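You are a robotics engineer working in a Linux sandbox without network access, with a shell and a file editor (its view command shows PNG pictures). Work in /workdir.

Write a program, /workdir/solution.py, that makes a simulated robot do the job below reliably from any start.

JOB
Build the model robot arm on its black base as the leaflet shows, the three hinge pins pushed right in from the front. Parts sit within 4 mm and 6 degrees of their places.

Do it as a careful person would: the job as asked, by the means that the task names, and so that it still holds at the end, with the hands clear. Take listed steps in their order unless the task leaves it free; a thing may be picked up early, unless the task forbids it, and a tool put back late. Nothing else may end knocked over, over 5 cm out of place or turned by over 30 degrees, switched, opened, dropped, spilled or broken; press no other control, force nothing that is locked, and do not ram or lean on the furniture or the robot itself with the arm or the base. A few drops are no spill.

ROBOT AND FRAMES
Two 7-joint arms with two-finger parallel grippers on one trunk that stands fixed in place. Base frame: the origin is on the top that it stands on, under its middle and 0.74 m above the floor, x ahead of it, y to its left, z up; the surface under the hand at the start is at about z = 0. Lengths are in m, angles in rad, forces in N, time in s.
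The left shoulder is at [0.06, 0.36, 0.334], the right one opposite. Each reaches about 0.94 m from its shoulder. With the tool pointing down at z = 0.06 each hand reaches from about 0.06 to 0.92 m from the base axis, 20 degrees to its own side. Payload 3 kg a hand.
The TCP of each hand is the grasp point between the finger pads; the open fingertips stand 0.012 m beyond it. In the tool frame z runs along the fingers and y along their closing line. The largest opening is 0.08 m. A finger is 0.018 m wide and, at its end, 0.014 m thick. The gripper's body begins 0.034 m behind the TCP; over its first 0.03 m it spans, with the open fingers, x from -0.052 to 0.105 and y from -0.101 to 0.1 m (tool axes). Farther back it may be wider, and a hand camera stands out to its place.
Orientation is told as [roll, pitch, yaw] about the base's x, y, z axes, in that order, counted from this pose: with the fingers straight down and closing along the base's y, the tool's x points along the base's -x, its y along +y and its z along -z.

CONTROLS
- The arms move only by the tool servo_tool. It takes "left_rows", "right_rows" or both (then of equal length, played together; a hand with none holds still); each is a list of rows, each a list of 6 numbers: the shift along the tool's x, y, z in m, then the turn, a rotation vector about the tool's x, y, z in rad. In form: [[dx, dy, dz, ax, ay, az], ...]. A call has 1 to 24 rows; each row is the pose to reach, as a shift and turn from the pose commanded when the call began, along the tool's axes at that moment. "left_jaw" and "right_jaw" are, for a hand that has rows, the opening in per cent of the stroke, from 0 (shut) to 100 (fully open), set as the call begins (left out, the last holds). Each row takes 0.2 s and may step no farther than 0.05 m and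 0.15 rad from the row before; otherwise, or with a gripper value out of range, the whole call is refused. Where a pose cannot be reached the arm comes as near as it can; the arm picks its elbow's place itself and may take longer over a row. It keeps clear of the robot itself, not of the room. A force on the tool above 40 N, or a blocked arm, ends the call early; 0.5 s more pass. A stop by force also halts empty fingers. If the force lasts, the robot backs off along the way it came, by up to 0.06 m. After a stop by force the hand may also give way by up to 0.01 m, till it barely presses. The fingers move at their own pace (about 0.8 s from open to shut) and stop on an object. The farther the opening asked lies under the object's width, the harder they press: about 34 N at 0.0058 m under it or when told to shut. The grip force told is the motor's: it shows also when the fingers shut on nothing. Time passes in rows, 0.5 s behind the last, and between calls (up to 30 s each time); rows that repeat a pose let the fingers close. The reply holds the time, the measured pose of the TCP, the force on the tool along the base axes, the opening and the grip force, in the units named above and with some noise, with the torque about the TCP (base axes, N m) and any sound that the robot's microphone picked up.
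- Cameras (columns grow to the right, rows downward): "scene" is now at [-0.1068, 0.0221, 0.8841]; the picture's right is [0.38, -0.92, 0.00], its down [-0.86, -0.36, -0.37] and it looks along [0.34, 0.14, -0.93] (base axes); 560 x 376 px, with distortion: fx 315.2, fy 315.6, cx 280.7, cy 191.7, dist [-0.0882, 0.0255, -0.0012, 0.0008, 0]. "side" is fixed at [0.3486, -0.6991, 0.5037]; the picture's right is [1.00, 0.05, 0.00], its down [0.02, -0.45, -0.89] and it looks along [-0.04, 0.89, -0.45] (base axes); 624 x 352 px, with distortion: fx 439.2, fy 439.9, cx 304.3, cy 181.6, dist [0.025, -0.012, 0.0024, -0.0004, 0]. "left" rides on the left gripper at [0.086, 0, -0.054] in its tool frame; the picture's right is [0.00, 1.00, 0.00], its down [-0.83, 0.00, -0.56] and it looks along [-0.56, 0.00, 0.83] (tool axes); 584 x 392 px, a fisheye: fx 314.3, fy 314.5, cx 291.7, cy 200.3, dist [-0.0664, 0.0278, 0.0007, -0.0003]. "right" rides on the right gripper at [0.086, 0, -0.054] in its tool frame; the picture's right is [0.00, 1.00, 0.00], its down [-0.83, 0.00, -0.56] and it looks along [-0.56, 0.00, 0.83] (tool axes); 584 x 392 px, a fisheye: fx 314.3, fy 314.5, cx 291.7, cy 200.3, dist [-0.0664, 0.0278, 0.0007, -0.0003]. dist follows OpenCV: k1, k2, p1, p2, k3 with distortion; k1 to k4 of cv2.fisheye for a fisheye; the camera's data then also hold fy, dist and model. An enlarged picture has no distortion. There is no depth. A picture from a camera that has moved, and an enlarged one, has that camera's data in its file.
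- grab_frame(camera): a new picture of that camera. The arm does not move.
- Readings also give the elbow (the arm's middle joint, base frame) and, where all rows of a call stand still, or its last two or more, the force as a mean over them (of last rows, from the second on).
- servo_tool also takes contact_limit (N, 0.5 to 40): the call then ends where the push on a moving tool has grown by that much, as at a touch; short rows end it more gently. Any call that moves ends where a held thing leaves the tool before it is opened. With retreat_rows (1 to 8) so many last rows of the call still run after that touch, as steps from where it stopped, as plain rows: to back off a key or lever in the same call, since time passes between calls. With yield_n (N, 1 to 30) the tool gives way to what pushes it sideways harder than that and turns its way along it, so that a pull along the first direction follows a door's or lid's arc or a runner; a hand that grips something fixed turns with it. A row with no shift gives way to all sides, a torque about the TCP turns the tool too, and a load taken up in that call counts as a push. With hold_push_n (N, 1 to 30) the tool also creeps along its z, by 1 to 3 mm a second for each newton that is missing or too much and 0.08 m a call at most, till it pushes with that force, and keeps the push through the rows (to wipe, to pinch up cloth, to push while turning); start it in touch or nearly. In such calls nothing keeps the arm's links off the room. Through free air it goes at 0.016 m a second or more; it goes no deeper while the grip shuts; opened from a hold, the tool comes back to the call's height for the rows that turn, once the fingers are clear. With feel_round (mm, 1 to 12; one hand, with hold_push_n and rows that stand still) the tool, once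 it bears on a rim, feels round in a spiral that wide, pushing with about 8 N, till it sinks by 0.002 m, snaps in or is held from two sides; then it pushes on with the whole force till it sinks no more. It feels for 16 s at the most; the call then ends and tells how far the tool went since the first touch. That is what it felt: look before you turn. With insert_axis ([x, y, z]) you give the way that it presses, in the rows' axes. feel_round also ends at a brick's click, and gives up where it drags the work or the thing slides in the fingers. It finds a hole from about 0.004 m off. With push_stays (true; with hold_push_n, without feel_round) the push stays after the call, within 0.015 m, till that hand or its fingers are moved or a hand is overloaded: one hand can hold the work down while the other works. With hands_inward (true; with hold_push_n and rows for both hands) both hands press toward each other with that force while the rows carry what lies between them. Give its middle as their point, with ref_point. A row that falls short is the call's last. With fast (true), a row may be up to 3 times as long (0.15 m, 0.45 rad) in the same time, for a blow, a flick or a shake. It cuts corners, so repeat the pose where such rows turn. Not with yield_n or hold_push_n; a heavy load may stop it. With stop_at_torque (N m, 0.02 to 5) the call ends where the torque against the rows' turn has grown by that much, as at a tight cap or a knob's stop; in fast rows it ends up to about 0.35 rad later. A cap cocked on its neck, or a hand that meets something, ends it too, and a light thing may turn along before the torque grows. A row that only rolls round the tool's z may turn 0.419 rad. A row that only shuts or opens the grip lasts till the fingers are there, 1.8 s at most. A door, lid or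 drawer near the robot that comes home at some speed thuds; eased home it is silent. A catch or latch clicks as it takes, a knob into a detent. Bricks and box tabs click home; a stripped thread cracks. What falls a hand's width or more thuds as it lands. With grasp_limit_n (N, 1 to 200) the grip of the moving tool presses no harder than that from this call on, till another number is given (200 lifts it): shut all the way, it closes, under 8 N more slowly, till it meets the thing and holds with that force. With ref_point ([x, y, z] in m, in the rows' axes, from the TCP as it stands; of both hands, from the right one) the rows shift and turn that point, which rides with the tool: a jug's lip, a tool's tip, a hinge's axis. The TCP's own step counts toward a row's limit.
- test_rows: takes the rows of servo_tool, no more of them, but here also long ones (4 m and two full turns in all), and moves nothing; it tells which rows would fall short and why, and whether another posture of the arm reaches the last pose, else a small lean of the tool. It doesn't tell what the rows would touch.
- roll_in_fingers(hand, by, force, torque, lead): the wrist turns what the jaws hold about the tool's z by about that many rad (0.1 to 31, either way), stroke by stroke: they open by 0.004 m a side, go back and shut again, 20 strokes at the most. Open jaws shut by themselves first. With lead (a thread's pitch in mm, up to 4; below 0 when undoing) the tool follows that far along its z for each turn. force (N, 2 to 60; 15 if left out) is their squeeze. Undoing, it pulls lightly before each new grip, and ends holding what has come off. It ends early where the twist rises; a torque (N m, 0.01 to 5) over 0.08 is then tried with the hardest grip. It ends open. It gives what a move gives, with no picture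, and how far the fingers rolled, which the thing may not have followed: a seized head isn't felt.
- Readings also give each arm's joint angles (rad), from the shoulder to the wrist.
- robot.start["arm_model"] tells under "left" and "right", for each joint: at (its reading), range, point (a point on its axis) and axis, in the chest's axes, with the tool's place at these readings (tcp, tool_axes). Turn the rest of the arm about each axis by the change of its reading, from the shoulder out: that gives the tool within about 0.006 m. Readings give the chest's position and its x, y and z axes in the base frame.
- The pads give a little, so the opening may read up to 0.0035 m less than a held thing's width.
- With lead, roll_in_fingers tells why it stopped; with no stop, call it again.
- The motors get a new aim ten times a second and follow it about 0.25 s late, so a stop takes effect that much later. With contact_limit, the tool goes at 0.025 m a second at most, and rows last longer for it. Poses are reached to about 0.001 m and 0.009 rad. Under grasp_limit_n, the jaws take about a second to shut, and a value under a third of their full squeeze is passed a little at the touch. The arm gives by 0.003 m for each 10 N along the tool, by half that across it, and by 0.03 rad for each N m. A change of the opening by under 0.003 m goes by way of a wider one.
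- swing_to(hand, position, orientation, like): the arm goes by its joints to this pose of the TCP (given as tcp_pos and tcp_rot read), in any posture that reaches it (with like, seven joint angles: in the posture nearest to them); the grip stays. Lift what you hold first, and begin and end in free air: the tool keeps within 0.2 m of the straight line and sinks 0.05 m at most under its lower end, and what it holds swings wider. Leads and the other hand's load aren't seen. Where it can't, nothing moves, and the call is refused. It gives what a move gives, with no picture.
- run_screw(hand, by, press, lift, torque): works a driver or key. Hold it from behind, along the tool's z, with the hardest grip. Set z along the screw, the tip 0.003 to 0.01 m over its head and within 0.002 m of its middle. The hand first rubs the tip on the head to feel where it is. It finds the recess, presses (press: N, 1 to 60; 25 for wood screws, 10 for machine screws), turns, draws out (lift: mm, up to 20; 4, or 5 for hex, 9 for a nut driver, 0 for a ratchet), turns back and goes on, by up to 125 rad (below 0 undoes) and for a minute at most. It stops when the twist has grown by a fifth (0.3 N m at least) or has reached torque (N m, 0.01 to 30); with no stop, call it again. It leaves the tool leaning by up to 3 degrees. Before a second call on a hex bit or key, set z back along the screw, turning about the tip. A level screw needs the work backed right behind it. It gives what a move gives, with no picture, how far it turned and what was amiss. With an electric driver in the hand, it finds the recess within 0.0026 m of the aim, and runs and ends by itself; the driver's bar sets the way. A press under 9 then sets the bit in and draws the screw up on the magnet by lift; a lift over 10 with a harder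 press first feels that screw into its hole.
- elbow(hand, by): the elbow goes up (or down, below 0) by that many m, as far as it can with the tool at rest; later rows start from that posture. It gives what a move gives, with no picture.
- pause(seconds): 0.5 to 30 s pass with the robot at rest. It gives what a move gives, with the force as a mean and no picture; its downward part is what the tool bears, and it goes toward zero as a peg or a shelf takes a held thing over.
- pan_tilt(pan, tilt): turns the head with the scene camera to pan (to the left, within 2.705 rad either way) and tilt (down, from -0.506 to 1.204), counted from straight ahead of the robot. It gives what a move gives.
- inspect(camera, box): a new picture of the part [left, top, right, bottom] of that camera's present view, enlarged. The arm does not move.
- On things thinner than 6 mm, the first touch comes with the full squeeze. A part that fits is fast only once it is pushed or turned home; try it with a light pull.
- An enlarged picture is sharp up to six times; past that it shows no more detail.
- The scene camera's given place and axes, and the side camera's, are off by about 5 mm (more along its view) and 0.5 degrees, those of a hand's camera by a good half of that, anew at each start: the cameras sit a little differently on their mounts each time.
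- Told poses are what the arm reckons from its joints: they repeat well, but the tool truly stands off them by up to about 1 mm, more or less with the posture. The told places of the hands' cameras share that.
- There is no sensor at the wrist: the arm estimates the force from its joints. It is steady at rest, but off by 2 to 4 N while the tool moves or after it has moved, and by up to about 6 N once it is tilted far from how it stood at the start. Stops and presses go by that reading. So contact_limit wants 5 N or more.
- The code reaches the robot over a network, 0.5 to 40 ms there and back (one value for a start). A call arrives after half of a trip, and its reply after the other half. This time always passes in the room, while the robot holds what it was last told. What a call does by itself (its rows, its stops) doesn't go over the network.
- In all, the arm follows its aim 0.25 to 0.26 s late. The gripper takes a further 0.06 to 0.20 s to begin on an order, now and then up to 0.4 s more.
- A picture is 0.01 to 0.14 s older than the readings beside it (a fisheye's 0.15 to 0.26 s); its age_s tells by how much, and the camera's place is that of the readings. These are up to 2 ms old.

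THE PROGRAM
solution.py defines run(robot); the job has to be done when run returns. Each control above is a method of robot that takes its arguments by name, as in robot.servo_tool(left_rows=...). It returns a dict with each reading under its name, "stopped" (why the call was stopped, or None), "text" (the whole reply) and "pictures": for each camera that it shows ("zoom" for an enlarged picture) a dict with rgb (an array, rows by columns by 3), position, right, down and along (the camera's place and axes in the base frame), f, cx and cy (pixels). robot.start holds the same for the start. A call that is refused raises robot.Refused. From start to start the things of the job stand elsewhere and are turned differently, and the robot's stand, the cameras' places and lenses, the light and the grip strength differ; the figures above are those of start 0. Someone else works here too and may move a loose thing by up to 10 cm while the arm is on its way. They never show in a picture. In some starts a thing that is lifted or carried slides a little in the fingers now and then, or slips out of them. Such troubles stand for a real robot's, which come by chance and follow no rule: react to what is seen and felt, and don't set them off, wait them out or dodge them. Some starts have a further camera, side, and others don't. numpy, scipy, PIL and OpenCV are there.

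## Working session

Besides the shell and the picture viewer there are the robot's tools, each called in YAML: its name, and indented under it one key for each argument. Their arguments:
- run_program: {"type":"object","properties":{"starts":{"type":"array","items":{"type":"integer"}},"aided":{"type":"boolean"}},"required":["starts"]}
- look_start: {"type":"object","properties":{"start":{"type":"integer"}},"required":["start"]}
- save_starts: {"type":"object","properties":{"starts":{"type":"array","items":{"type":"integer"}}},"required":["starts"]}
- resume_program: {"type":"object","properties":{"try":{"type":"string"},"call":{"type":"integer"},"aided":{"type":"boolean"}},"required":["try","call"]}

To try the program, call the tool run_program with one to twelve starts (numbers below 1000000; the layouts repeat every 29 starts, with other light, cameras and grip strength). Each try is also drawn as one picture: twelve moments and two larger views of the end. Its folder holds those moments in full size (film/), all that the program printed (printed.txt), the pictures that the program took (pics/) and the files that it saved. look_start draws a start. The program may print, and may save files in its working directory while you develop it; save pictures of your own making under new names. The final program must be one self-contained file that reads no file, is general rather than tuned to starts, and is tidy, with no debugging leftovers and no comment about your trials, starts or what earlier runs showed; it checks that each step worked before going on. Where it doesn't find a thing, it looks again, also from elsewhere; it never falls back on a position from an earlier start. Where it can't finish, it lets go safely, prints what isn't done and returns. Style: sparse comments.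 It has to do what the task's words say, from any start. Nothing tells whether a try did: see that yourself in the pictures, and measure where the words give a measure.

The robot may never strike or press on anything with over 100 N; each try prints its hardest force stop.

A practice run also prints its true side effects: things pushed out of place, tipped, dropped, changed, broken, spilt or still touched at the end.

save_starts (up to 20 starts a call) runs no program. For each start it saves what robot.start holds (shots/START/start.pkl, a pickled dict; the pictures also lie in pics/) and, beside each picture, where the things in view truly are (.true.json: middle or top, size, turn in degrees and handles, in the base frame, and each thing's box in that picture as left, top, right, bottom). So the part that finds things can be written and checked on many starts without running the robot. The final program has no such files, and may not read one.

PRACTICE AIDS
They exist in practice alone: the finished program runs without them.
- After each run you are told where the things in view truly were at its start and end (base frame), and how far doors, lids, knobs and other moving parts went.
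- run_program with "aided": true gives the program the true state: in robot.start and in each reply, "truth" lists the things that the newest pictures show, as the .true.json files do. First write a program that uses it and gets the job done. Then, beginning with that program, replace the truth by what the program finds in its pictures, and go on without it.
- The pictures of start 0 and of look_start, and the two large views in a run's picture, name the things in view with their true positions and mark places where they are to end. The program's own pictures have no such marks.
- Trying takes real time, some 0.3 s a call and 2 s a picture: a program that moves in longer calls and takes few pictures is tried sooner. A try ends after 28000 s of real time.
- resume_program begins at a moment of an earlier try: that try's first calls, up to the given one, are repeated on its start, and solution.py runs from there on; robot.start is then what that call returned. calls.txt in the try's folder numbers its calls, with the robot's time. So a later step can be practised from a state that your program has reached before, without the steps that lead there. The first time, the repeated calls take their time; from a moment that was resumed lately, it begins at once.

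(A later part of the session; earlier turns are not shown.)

View /tmp/a.png

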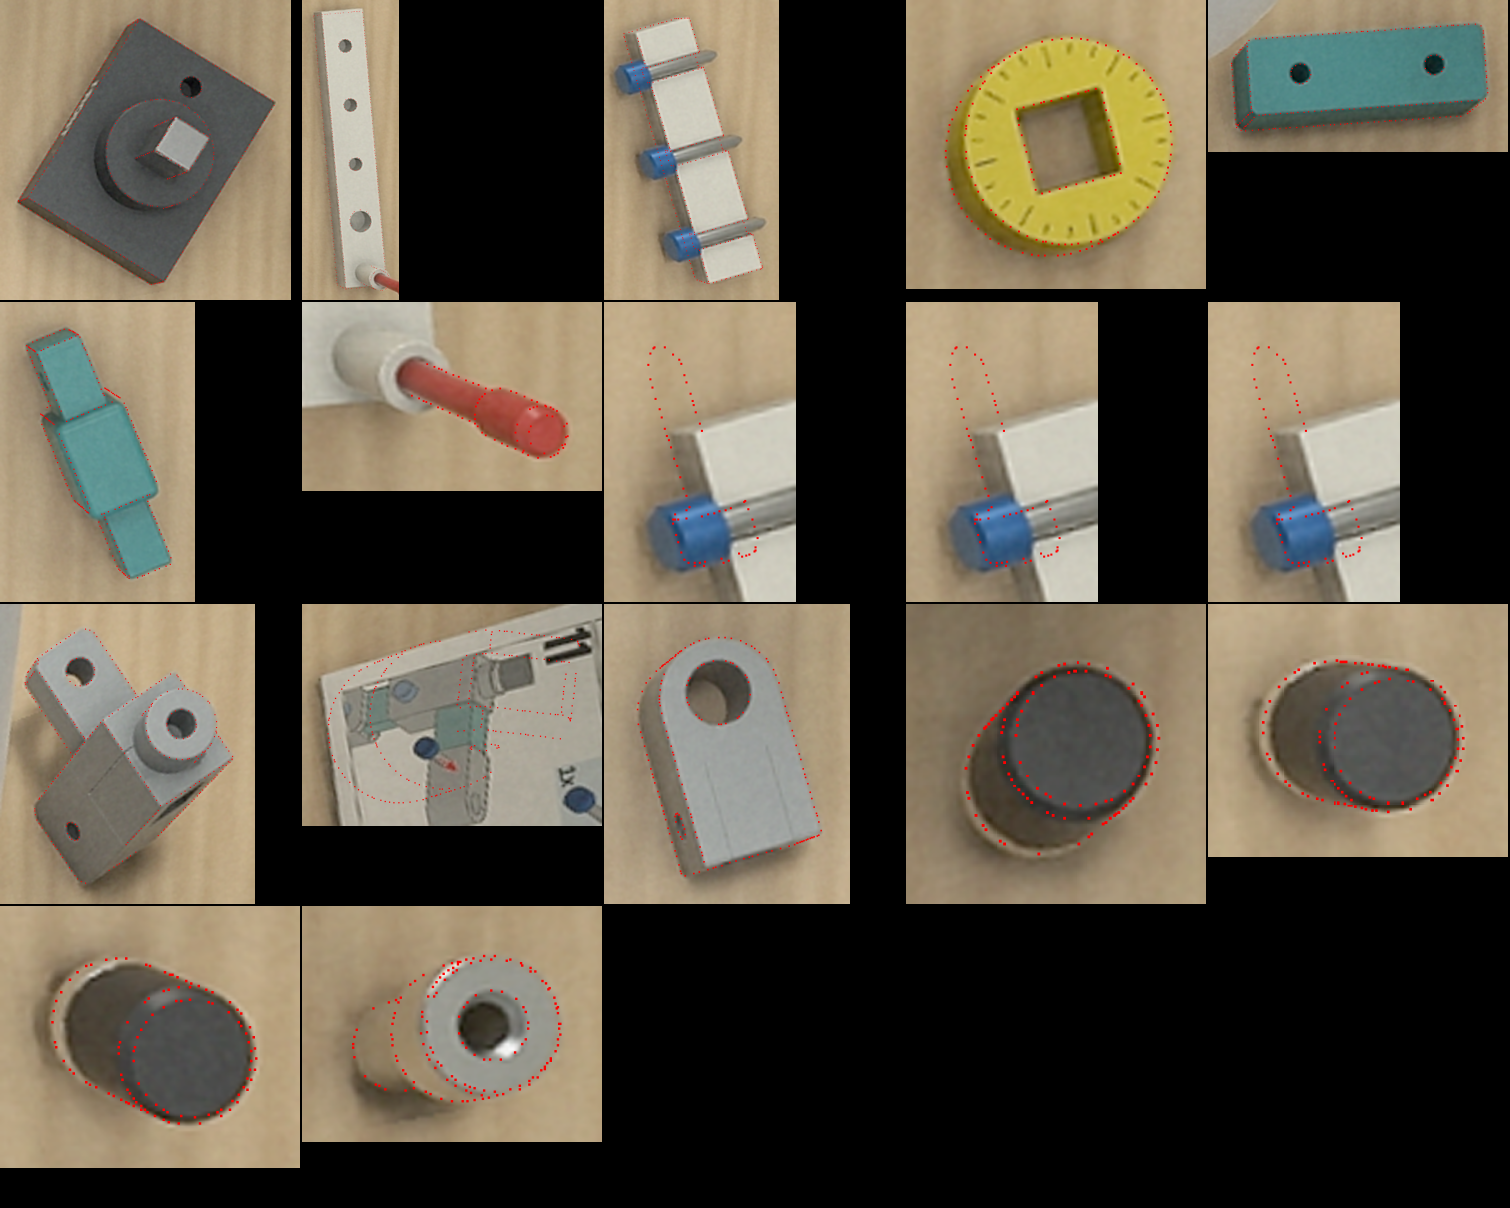

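```bash
cd /workdir && wc -l src/*.py dev/*.py && cat build.py && cat src/a_geom.py src/b_parts.py
```

```text
   266 src/a_geom.py
   148 src/b_parts.py
   205 src/c_vision.py
   165 src/d_body.py
   378 src/e_plan.py
   158 src/f_hand.py
   133 src/g_survey.py
   145 src/h_bench.py
   151 src/j_job.py
    20 dev/base.py
    46 dev/bundle.py
    56 dev/dims.py
    31 dev/feas.py
    34 dev/hooks.py
    32 dev/look.py
    30 dev/ov.py
    63 dev/refine.py
    17 dev/sv.py
    22 dev/t_scan.py
    16 dev/why.py
    38 dev/x_self.py
    23 dev/x_survey.py
    17 dev/x_swing.py
  2194 total
import glob,sys
dev=len(sys.argv)>1
text=''.join(open(f).read() for f in sorted(glob.glob('/workdir/src/*.py')))
if dev: text+='\n\n'+open('/workdir/dev/hooks.py').read()+''.join(open(f).read() for f in sys.argv[2:])
else: text=''.join(l for l in text.splitlines(True) if not l.rstrip().endswith('# dev'))
compile(text,'solution.py','exec'); open('/workdir/solution.py','w').write(text); print(len(text.splitlines()),'lines')
"""Builds the model robot arm of the leaflet: find a part, plan a grip, measure it in the hand, fit it, check it."""
import copy
import functools
import itertools

import cv2
import numpy as np
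from scipy.linalg import block_diag
from scipy.spatial import ConvexHull
from scipy.spatial.transform import Rotation

MM = 1e-3
DEG = np.pi / 180
EX, EY, EZ = np.eye(3)


# ---------------------------------------------------------------- geometry

def _plane_turn(angle, i, j):
    angle = np.asarray(angle, float)
    R = np.zeros(angle.shape + (3, 3))
    R[..., 3 - i - j, 3 - i - j] = 1
    R[..., i, i] = R[..., j, j] = np.cos(angle)
    R[..., j, i] = np.sin(angle)
    R[..., i, j] = -np.sin(angle)
    return R


def rx(angle):
    return _plane_turn(angle, 1, 2)


def ry(angle):
    return _plane_turn(angle, 2, 0)


def rz(angle):
    return _plane_turn(angle, 0, 1)


def unit(v):
    return v / (np.linalg.norm(v, axis=-1, keepdims=True) + 1e-12)


def dot(a, b):
    return np.einsum("...i,...i->...", a, b)


def turn(rotvec):
    return cv2.Rodrigues(np.array(rotvec, float))[0]


def rotvec(R):
    sine = (R[..., [2, 0, 1], [1, 2, 0]] - R[..., [1, 2, 0], [2, 0, 1]]) / 2
    size = np.sqrt(dot(sine, sine)) + 1e-15
    angle = np.arctan2(size, (np.einsum("...ii", R) - 1) / 2)
    return Rotation.from_matrix(R).as_rotvec() if angle.max() > 3 else sine * (angle / size)[..., None]


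def swing_between(a, b):
    axis = np.cross(a, b)
    if np.linalg.norm(axis) < 1e-9:
        axis = np.cross(a, np.eye(3)[np.argmin(abs(a))])
    return turn(unit(axis) * np.arccos(np.clip(a @ b, -1, 1)))


def pose(R=None, p=(0, 0, 0)):
    T = np.eye(4)
    if R is not None:
        T[:3, :3] = R
    T[:3, 3] = p
    return T


def inv(T):
    return pose(T[:3, :3].T, -T[:3, :3].T @ T[:3, 3])


def apply(T, points):
    return points @ T[:3, :3].T + T[:3, 3]


def shifted(T, v):
    return pose(T[:3, :3], T[:3, 3] + v)


def twisted(T, twist, about):
    R = turn(twist[3:])
    return pose(R @ T[:3, :3], about + R @ (T[:3, 3] - about) + twist[:3])


def twist_to(A, B, about):
    """The twist about a point that takes pose A to pose B."""
    D = B @ inv(A)
    return np.r_[apply(D, about) - about, rotvec(D[:3, :3])]


def blend(A, B, t):
    R = A[:3, :3] @ turn(t * rotvec(A[:3, :3].T @ B[:3, :3]))
    return pose(R, A[:3, 3] + t * (B[:3, 3] - A[:3, 3]))


def gap(A, B):
    return np.linalg.norm(A[:3, 3] - B[:3, 3]), np.linalg.norm(rotvec(A[:3, :3].T @ B[:3, :3]))


def heading(T):
    return np.arctan2(T[1, 0], T[0, 0])


# ---------------------------------------------------------------- shapes (given in mm)

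class Solid:
    """A convex piece of a part."""

    def __init__(self, corners, colour=None, bevel=0.0, rounding=0.0):
        self.colour, self.bevel, self.rounding = colour, bevel * MM, rounding * MM
        self.hull = ConvexHull(np.asarray(corners, float) * MM)
        self.corners = self.hull.points[self.hull.vertices]
        self.planes = self.hull.equations[np.unique(self.hull.equations.round(6), axis=0, return_index=True)[1]]
        self.middle = (self.corners.min(0) + self.corners.max(0)) / 2
        self.half = self.corners.max(0) - self.middle
        self.radius = np.linalg.norm(self.corners - self.middle, axis=1).max()

    def edges(self):
        hull = self.hull
        for i, (corners, others) in enumerate(zip(hull.simplices, hull.neighbors)):
            for k, j in enumerate(others):
                n1, n2 = hull.equations[i, :3], hull.equations[j, :3]
                if j > i and n1 @ n2 < 1 - 1e-6:
                    a, b = hull.points[np.delete(corners, k)]
                    yield a, b, n1, n2

    def hides(self, points, eye):
        ray = eye - points
        along = np.clip(dot(self.middle - points, ray) / dot(ray, ray), 0, 1)
        near = np.linalg.norm(points + along[:, None] * ray - self.middle, axis=1) < self.radius + MM
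        out = points[near] @ self.planes[:, :3].T + self.planes[:, 3] - 0.08 * MM
        rate = ray[near] @ self.planes[:, :3].T
        t = -out / np.where(abs(rate) < 1e-12, 1e-12, rate)
        hidden = np.zeros(len(points), bool)
        hidden[near] = np.where(rate < 0, t, 0).max(1, initial=0) < np.where(rate >= 0, t, 1).min(1, initial=1)
        return hidden

    def distance(self, points):
        return (points @ self.planes[:, :3].T + self.planes[:, 3]).max(-1)

    def skin(self, spacing):
        """Points spread evenly over the surface, corners first."""
        points = [self.corners]
        for a, b, _, _ in self.edges():
            points.append(np.linspace(a, b, int(np.linalg.norm(b - a) / spacing * 3) + 2))
        for a, b, c in self.hull.points[self.hull.simplices]:
            n = int(max(np.linalg.norm(b - a), np.linalg.norm(c - a)) / spacing * 2) + 2
            u, v = np.triu_indices(n)
            points.append(a + np.outer(u, b - a) / (n - 1) + np.outer(n - 1 - v, c - a) / (n - 1))
        points = np.vstack(points)
        return points[np.unique(np.floor(points / spacing + 0.37), axis=0, return_index=True)[1]]


def box(x, y, z, colour=None, bevel=0.0):
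    x, y, z = (v if isinstance(v, tuple) else (-v, v) for v in (x, y, z))
    return Solid(list(itertools.product(x, y, z)), colour, bevel)


def circle(radius, sides=40):
    a = (np.arange(sides) + 0.5) * 2 * np.pi / sides
    return radius * (1 + (np.pi / sides) ** 2 / 3) * np.c_[np.cos(a), np.sin(a)]


def rectangle(u, v, cut=0.0):
    (u0, u1), (v0, v1) = (w if isinstance(w, tuple) else (-w, w) for w in (u, v))
    if not cut:
        return np.array([(u0, v0), (u1, v0), (u1, v1), (u0, v1)], float)
    return np.array([(u0 + cut, v0), (u1 - cut, v0), (u1, v0 + cut), (u1, v1 - cut),
                     (u1 - cut, v1), (u0 + cut, v1), (u0, v1 - cut), (u0, v0 + cut)], float)


def lift(outline, axis, level):
    return np.insert(np.asarray(outline, float), axis, level, axis=1)


def prism(outline, axis, levels, colour=None, bevel=0.0):
    return Solid(np.vstack([lift(outline, axis, level) for level in levels]), colour, bevel)


def lathe(profile, colour=None, bevel=0.0, at=(0, 0)):
    corners = np.vstack([lift(circle(r) + at, 2, z) for r, z in profile])
    return Solid(corners, colour, bevel, max(r for r, _ in profile))


def mouth(outline, axis, level, side, hosts=(0,), steep=0.2):
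    """The rim of a hole in the face of the host solids that looks along one axis."""
    return lift(outline, axis, level) * MM, side * np.eye(3)[axis], hosts, steep


class Hider:
    """Convex solids that block the view."""

    def __init__(self, solids):
        self.solids = solids
        corners = np.vstack([s.corners for s in solids])
        self.corners = corners[ConvexHull(corners).vertices]
        self.middle = (corners.min(0) + corners.max(0)) / 2
        self.radius = np.linalg.norm(corners - self.middle, axis=1).max()

    def hides(self, points, eye):
        return np.any([s.hides(points, eye) for s in self.solids], axis=0)


class Shape(Hider):
    """Convex solids and hole rims, with points sampled along all their edges."""

    def __init__(self, solids, mouths=(), spacing=1.0 * MM):
        super().__init__(solids)
        self.mouths = mouths
        rows = []

        def add(a, b, n1, n2, bevel, hosts, steep, rim):
            length = np.linalg.norm(b - a)
            trim = bevel if length > 6 * MM else 0
            n = max(1, round((length - 2 * trim) / spacing))
            along = (b - a) / length
            points = a + along * (trim + (np.arange(n)[:, None] + 0.5) / n * (length - 2 * trim))
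            rest = np.r_[along, n1, n2, bevel, sum(1 << h for h in hosts), steep, rim, length / n]
            rows.append(np.c_[points, np.tile(rest, (n, 1))])

        for k, solid in enumerate(solids):
            for edge in solid.edges():
                add(*edge, solid.bevel, (k,), 0.12, -1)
        for k, (outline, normal, hosts, steep) in enumerate(mouths):
            for a, b in zip(outline, np.roll(outline, 1, axis=0)):
                add(a, b, normal, normal, 0.0, hosts, steep, k)
        rows = np.vstack(rows)
        hosts = rows[:, 13].astype(int)
        for k, solid in enumerate(solids):
            keep = (solid.distance(rows[:, :3]) > 0.08 * MM) | (hosts >> k & 1 > 0)
            rows, hosts = rows[keep], hosts[keep]
        self.points, self.tangent, self.n1, self.n2 = (rows[:, i:i + 3].copy() for i in (0, 3, 6, 9))
        self.bevel, self.steep, self.length = rows[:, 12], rows[:, 14], rows[:, 16]
        self.hosts, self.rim = hosts, rows[:, 15].astype(int)
        self.bend = dot(self.n1, self.n2)
        self.luck = (np.arange(len(rows)) * 0.6180339887) % 1

    def distance(self, points):
        return np.min([s.distance(points) for s in self.solids], axis=0)

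    def outline(self, eye, spacing):
        """Edge points seen from eye: place, tangent, outward normal (zero on inner edges) and rim number."""
        i = np.flatnonzero(self.luck * spacing < self.length)
        view = unit(eye - self.points[i])
        f1, f2 = dot(view, self.n1[i]), dot(view, self.n2[i])
        contour = f1 * f2 < 0
        inner = (np.minimum(f1, f2) > self.steep[i]) & ((self.bend[i] < 0.85) | (self.rim[i] >= 0))
        keep = contour | inner
        i, view, contour = i[keep], view[keep], contour[keep]
        mean = self.n1[i] + self.n2[i]
        across = unit(np.cross(self.tangent[i], view))
        across *= np.sign(dot(across, mean))[:, None]
        normal = np.where(contour[:, None], across, unit(mean))
        points = self.points[i] + self.bevel[i, None] * (normal - mean / (1 + self.bend[i, None]))
        seen = np.ones(len(i), bool)
        for k, solid in enumerate(self.solids):
            test = seen & (self.hosts[i] >> k & 1 == 0)
            seen[test] = ~solid.hides(self.points[i[test]], eye)
        return points[seen], self.tangent[i[seen]], (normal * contour[:, None])[seen], self.rim[i[seen]]


# ---------------------------------------------------------------- the kit and the leaflet

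def at(x=0.0, y=0.0, z=0.0, R=None):
    return pose(R, np.array([x, y, z]) * MM)


def spins(n):
    return [pose(rz(2 * np.pi * k / n)) for k in range(n)]


class Pinch:
    """A place on a part for the pads: middle (mm), closing axis, width (mm) and how unwelcome it is."""

    def __init__(self, middle, axis, width, cost=0.0):
        self.middle, self.axis, self.width, self.cost = np.array(middle) * MM, axis, width * MM, cost


class Kind:
    """A sort of part: the turns that leave it the same, how it is laid out, and the sides it can fall on."""

    def __init__(self, name, shape, turns=None, pinches=(), count=1, stance=None, sides=()):
        self.name, self.shape, self.pinches, self.count = name, shape, pinches, count
        self.stances = [pose(swing_between(down, -EZ), (shape.corners @ down).max() * EZ)
                        for down in unit(np.array([-EZ, *sides]))]
        if stance is not None:
            self.stances[0] = stance
        self.round = turns is None
        self.turns = np.array(spins(24) if self.round else turns)

    def nearest(self, T, wanted):
        """The pose that is the same as T for this part and nearest to the wanted one."""
        if self.round:
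            return pose(swing_between(wanted[:3, 2], T[:3, 2]) @ wanted[:3, :3], T[:3, 3])
        return max(T @ self.turns, key=lambda S: np.trace(S[:3, :3].T @ wanted[:3, :3]))


def cross_hole(x, z, half, hosts=(0,)):
    return [mouth(circle(4.6) + (x, z), 1, side * half, side, hosts) for side in (-1, 1)]


HALF_TURN_X, HALF_TURN_Y, HALF_TURN_Z = (pose(R(np.pi)) for R in (rx, ry, rz))
LEVEL = rx(np.pi / 2)

BASE = Kind("base", Shape(
    [box((-72.2, 60), 50, (0, 17.9), "black", 0.6), lathe([(32.9, 17), (32.9, 35.6)], "black", 0.6),
     box(12, 12, (35, 64), "grey", 1.0)],
    [mouth(circle(6.55) + (-52.4, 0), 2, 17.9, 1)]), spins(1), [Pinch((0, 0, 52), EY, 24), Pinch((0, 0, 52), EX, 24)])

RING = Kind("dial ring", Shape(
    [lathe([(29.5, 0), (29.5, 10)], "yellow", 0.6)],
    [mouth(rectangle(12.5, 12.5), 2, 10, 1), mouth(rectangle(12.5, 12.5), 2, 0, -1)]), spins(4),
    [Pinch((0, 0, z), rz(a * DEG) @ EY, 59, cost + 0.1 * (a > 0))
     for z, cost in ((11, 0.0), (13.5, 0.5)) for a in range(0, 90, 15)])

TURRET = Kind("turret", Shape(
    [lathe([(31, 0), (31, 25.5)], "grey", 0.8), box(23, 20, (25, 64), "grey", 0.6)]
    + [prism([(-23, 25), (23, 25), (23, 64), (17, 70), (-17, 70), (-23, 64)], 1, (s * 10.4, s * 20), "grey", 0.6)
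       for s in (-1, 1)],
    cross_hole(0, 50.3, 20, (1, 2, 3))
    + [mouth(rectangle(18.6, 10.6), 2, 64, 1, (1,)), mouth(rectangle(12.5, 12.5), 2, 0, -1)]), spins(2),
    [Pinch((0, 0, 54), EY, 40), Pinch((0, 0, 42), EY, 40, 0.2), Pinch((0, 0, 52), EX, 46, 0.1),
     Pinch((0, 0, 42), EX, 46, 0.3)], sides=[EZ, (0, 4, 1)])

LOWER_ARM = Kind("lower arm", Shape(
    [prism(rectangle(18, 55.2, 2.1), 1, (-10, 10), "teal", 1.0)], cross_hole(0, 31.1, 10) + cross_hole(0, -31.1, 10)),
    [np.eye(4), HALF_TURN_X, HALF_TURN_Y, HALF_TURN_Z],
    [Pinch((0, y, z), EX, 36, cost) for z, cost in ((40, 0.0), (28, 0.1), (16, 0.3)) for y in (-4, 4)]
    + [Pinch((0, 0, 42), EY, 20, 0.2), Pinch((0, 0, 20), EY, 20, 0.4)], stance=at(z=10, R=LEVEL), sides=[EX, EZ])

ELBOW = Kind("elbow housing", Shape(
    [box(24, 20, (5, 78), "grey", 0.6), lathe([(16, 77), (16, 90)], "grey", 0.8),
     prism([(-23, -16), (-23, 16), (-66, 16), (-70, 12), (-70, -12), (-66, -16)], 2, (42, 56), "grey", 1.0)]
    + [prism([(-24, 5), (-19, 0), (19, 0), (24, 5), (24, 9), (-24, 9)], 1, (s * 10.4, s * 20), "grey", 0.6)
       for s in (-1, 1)],
    cross_hole(0, 18, 20) + [mouth(circle(6.6), 2, 90, 1, (1,)), mouth(circle(6.6) + (-53.1, 0), 2, 56, 1, (2,)),
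                             mouth(rectangle(10.3, (49.9, 70.3)), 0, 24, 1), mouth(rectangle(18.6, 10.6), 2, 5, -1)]),
    spins(1),
    [Pinch((0, 0, 65), EY, 40), Pinch((0, 0, 52), EY, 40, 0.2), Pinch((0, 0, 36), EY, 40, 0.4),
     Pinch((0, -6, 27), EX, 48, 0.8), Pinch((0, 6, 27), EX, 48, 0.8)], sides=[EY, -EY, EX])

FOREARM = Kind("forearm", Shape(
    [box((-23.2, 20.8), 16, 16, "teal", 3.5), box(53, 10, 10, "teal", 1.0)], cross_hole(36.7, 0, 10, (1,))),
    [np.eye(4), HALF_TURN_X],
    [Pinch((x, 0, 0), EY, 32, cost) for x, cost in ((8, 0.0), (0, 0.1))]
    + [Pinch((42, 0, 0), EY, 20, 0.5), Pinch((8, 0, 0), EZ, 32, 0.5)], sides=[EY])

WRIST = Kind("wrist housing", Shape(
    [prism(np.r_[circle(20) + (52, 0), [(0, 20), (0, -20)]], 2, (-18, 18), "grey", 0.6)],
    cross_hole(16, 0, 20) + [mouth(circle(10.5) + (54, 0), 2, 18 * s, s) for s in (-1, 1)]
    + [mouth(rectangle(10.3, 10.3), 0, 0, -1)]), [np.eye(4), HALF_TURN_X],
    [Pinch((38, 0, 0), EY, 40), Pinch((28, 0, 0), EY, 40, 0.1), Pinch((32, 0, 0), EZ, 36, 0.5)], sides=[EY, -EX])

MOTOR = Kind("axis motor", Shape(
    [lathe([(14, 16.5), (14, 38), (12, 40)], "black"), lathe([(14, 10.1), (14, 16.5)], "metal", 0.4),
     lathe([(3.2, 0), (6, 2.4), (6, 11)], "metal")]),
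    pinches=[Pinch((0, 0, 27), EY, 28), Pinch((0, 0, 34), EY, 28, 0.2)], count=3, sides=[EX, EZ])

FLANGE = Kind("tool flange", Shape(
    [lathe([(15, 24.5), (15, 35.2), (14.2, 36)], "grey"), lathe([(8.5, 0), (10, 1.5), (10, 25)], "metal")],
    [mouth(circle(7.5), 2, 36, 1)]),
    pinches=[Pinch((0, 0, 35), EY, 30), Pinch((0, 0, 38.5), EY, 30, 0.2), Pinch((0, 0, 30), EY, 30, 0.5)],
    sides=[(23, 0, -5), EZ])

PIN = Kind("hinge pin", Shape(
    [lathe([(8.9, 43.2), (8.9, 54.8), (7.7, 56)], "blue"), lathe([(1.4, 0), (4, 5), (4, 44)], "metal")]),
    pinches=[Pinch((0, 0, 54), EY, 18), Pinch((0, 0, 57), EY, 18, 0.3)], count=3, stance=at(z=14, R=LEVEL),
    sides=[(39, 0, -5), EZ])

STYLUS = Kind("stylus", Shape(
    [lathe([(7, 66), (7, 82), (5, 84)], "red"), lathe([(1.5, 0), (5, 10), (5, 67)], "red")]),
    pinches=[Pinch((0, 0, 77), EY, 14), Pinch((0, 0, 80), EY, 14, 0.1)], stance=at(z=4), sides=[(28, 0, -1)])

RACK = Kind("parts rack", Shape(
    [box(135, 20, (0, 14), "white"), lathe([(9.5, 13), (9.5, 36)], "white", at=(122, 0))],
    [mouth(circle(r) + (x, 0), 2, 14, 1) for x, r in ((-103, 6.6), (-45, 6.6), (13, 6.6), (69, 10.5))]), spins(1))

PIN_REST = Kind("pin rest", Shape(
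    [box(75, 16, (0, 10), "white")]
    + [box(x, 16, (9, 16), "white") for x in ((-75, -54.5), (-45.5, -4.5), (4.5, 45.5), (54.5, 75))]), spins(2))

KIT = (BASE, RACK, PIN_REST, RING, LOWER_ARM, FOREARM, STYLUS, PIN, ELBOW, TURRET, WRIST, MOTOR, FLANGE)


class Step:
    """A part's place on its host, the way it goes in (host's axes) and how deep (mm)."""

    def __init__(self, title, kind, host, place, way, depth):
        self.title, self.kind, self.host, self.place, self.way, self.depth = title, kind, host, place, way, depth * MM


LEAFLET = (
    Step("dial ring", RING, BASE, at(z=36), -EZ, 28),
    Step("turret", TURRET, BASE, at(z=46), -EZ, 18),
    Step("lower arm", LOWER_ARM, TURRET, at(z=81.3), -EZ, 44),
    Step("shoulder pin", PIN, TURRET, at(0, 23, 50.3, LEVEL), EY, 43),
    Step("elbow housing", ELBOW, LOWER_ARM, at(z=13.1), -EZ, 42),
    Step("elbow pin", PIN, ELBOW, at(0, 23, 18, LEVEL), EY, 43),
    Step("base motor", MOTOR, BASE, at(-52.4, 0, 8), -EZ, 10),
    Step("shelf motor", MOTOR, ELBOW, at(-53.1, 0, 46), -EZ, 10),
    Step("top motor", MOTOR, ELBOW, at(0, 0, 80), -EZ, 10),
    Step("forearm", FOREARM, ELBOW, at(47.2, 0, 60), -EX, 30),
    Step("wrist housing", WRIST, FOREARM, at(20.8), -EX, 32),
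    Step("wrist pin", PIN, WRIST, at(16, 23, 0, LEVEL), EY, 43),
    Step("tool flange", FLANGE, WRIST, at(54, 0, -6.5), -EZ, 24.5),
    Step("stylus", STYLUS, FLANGE, at(z=-30), -EZ, 66),
)
```

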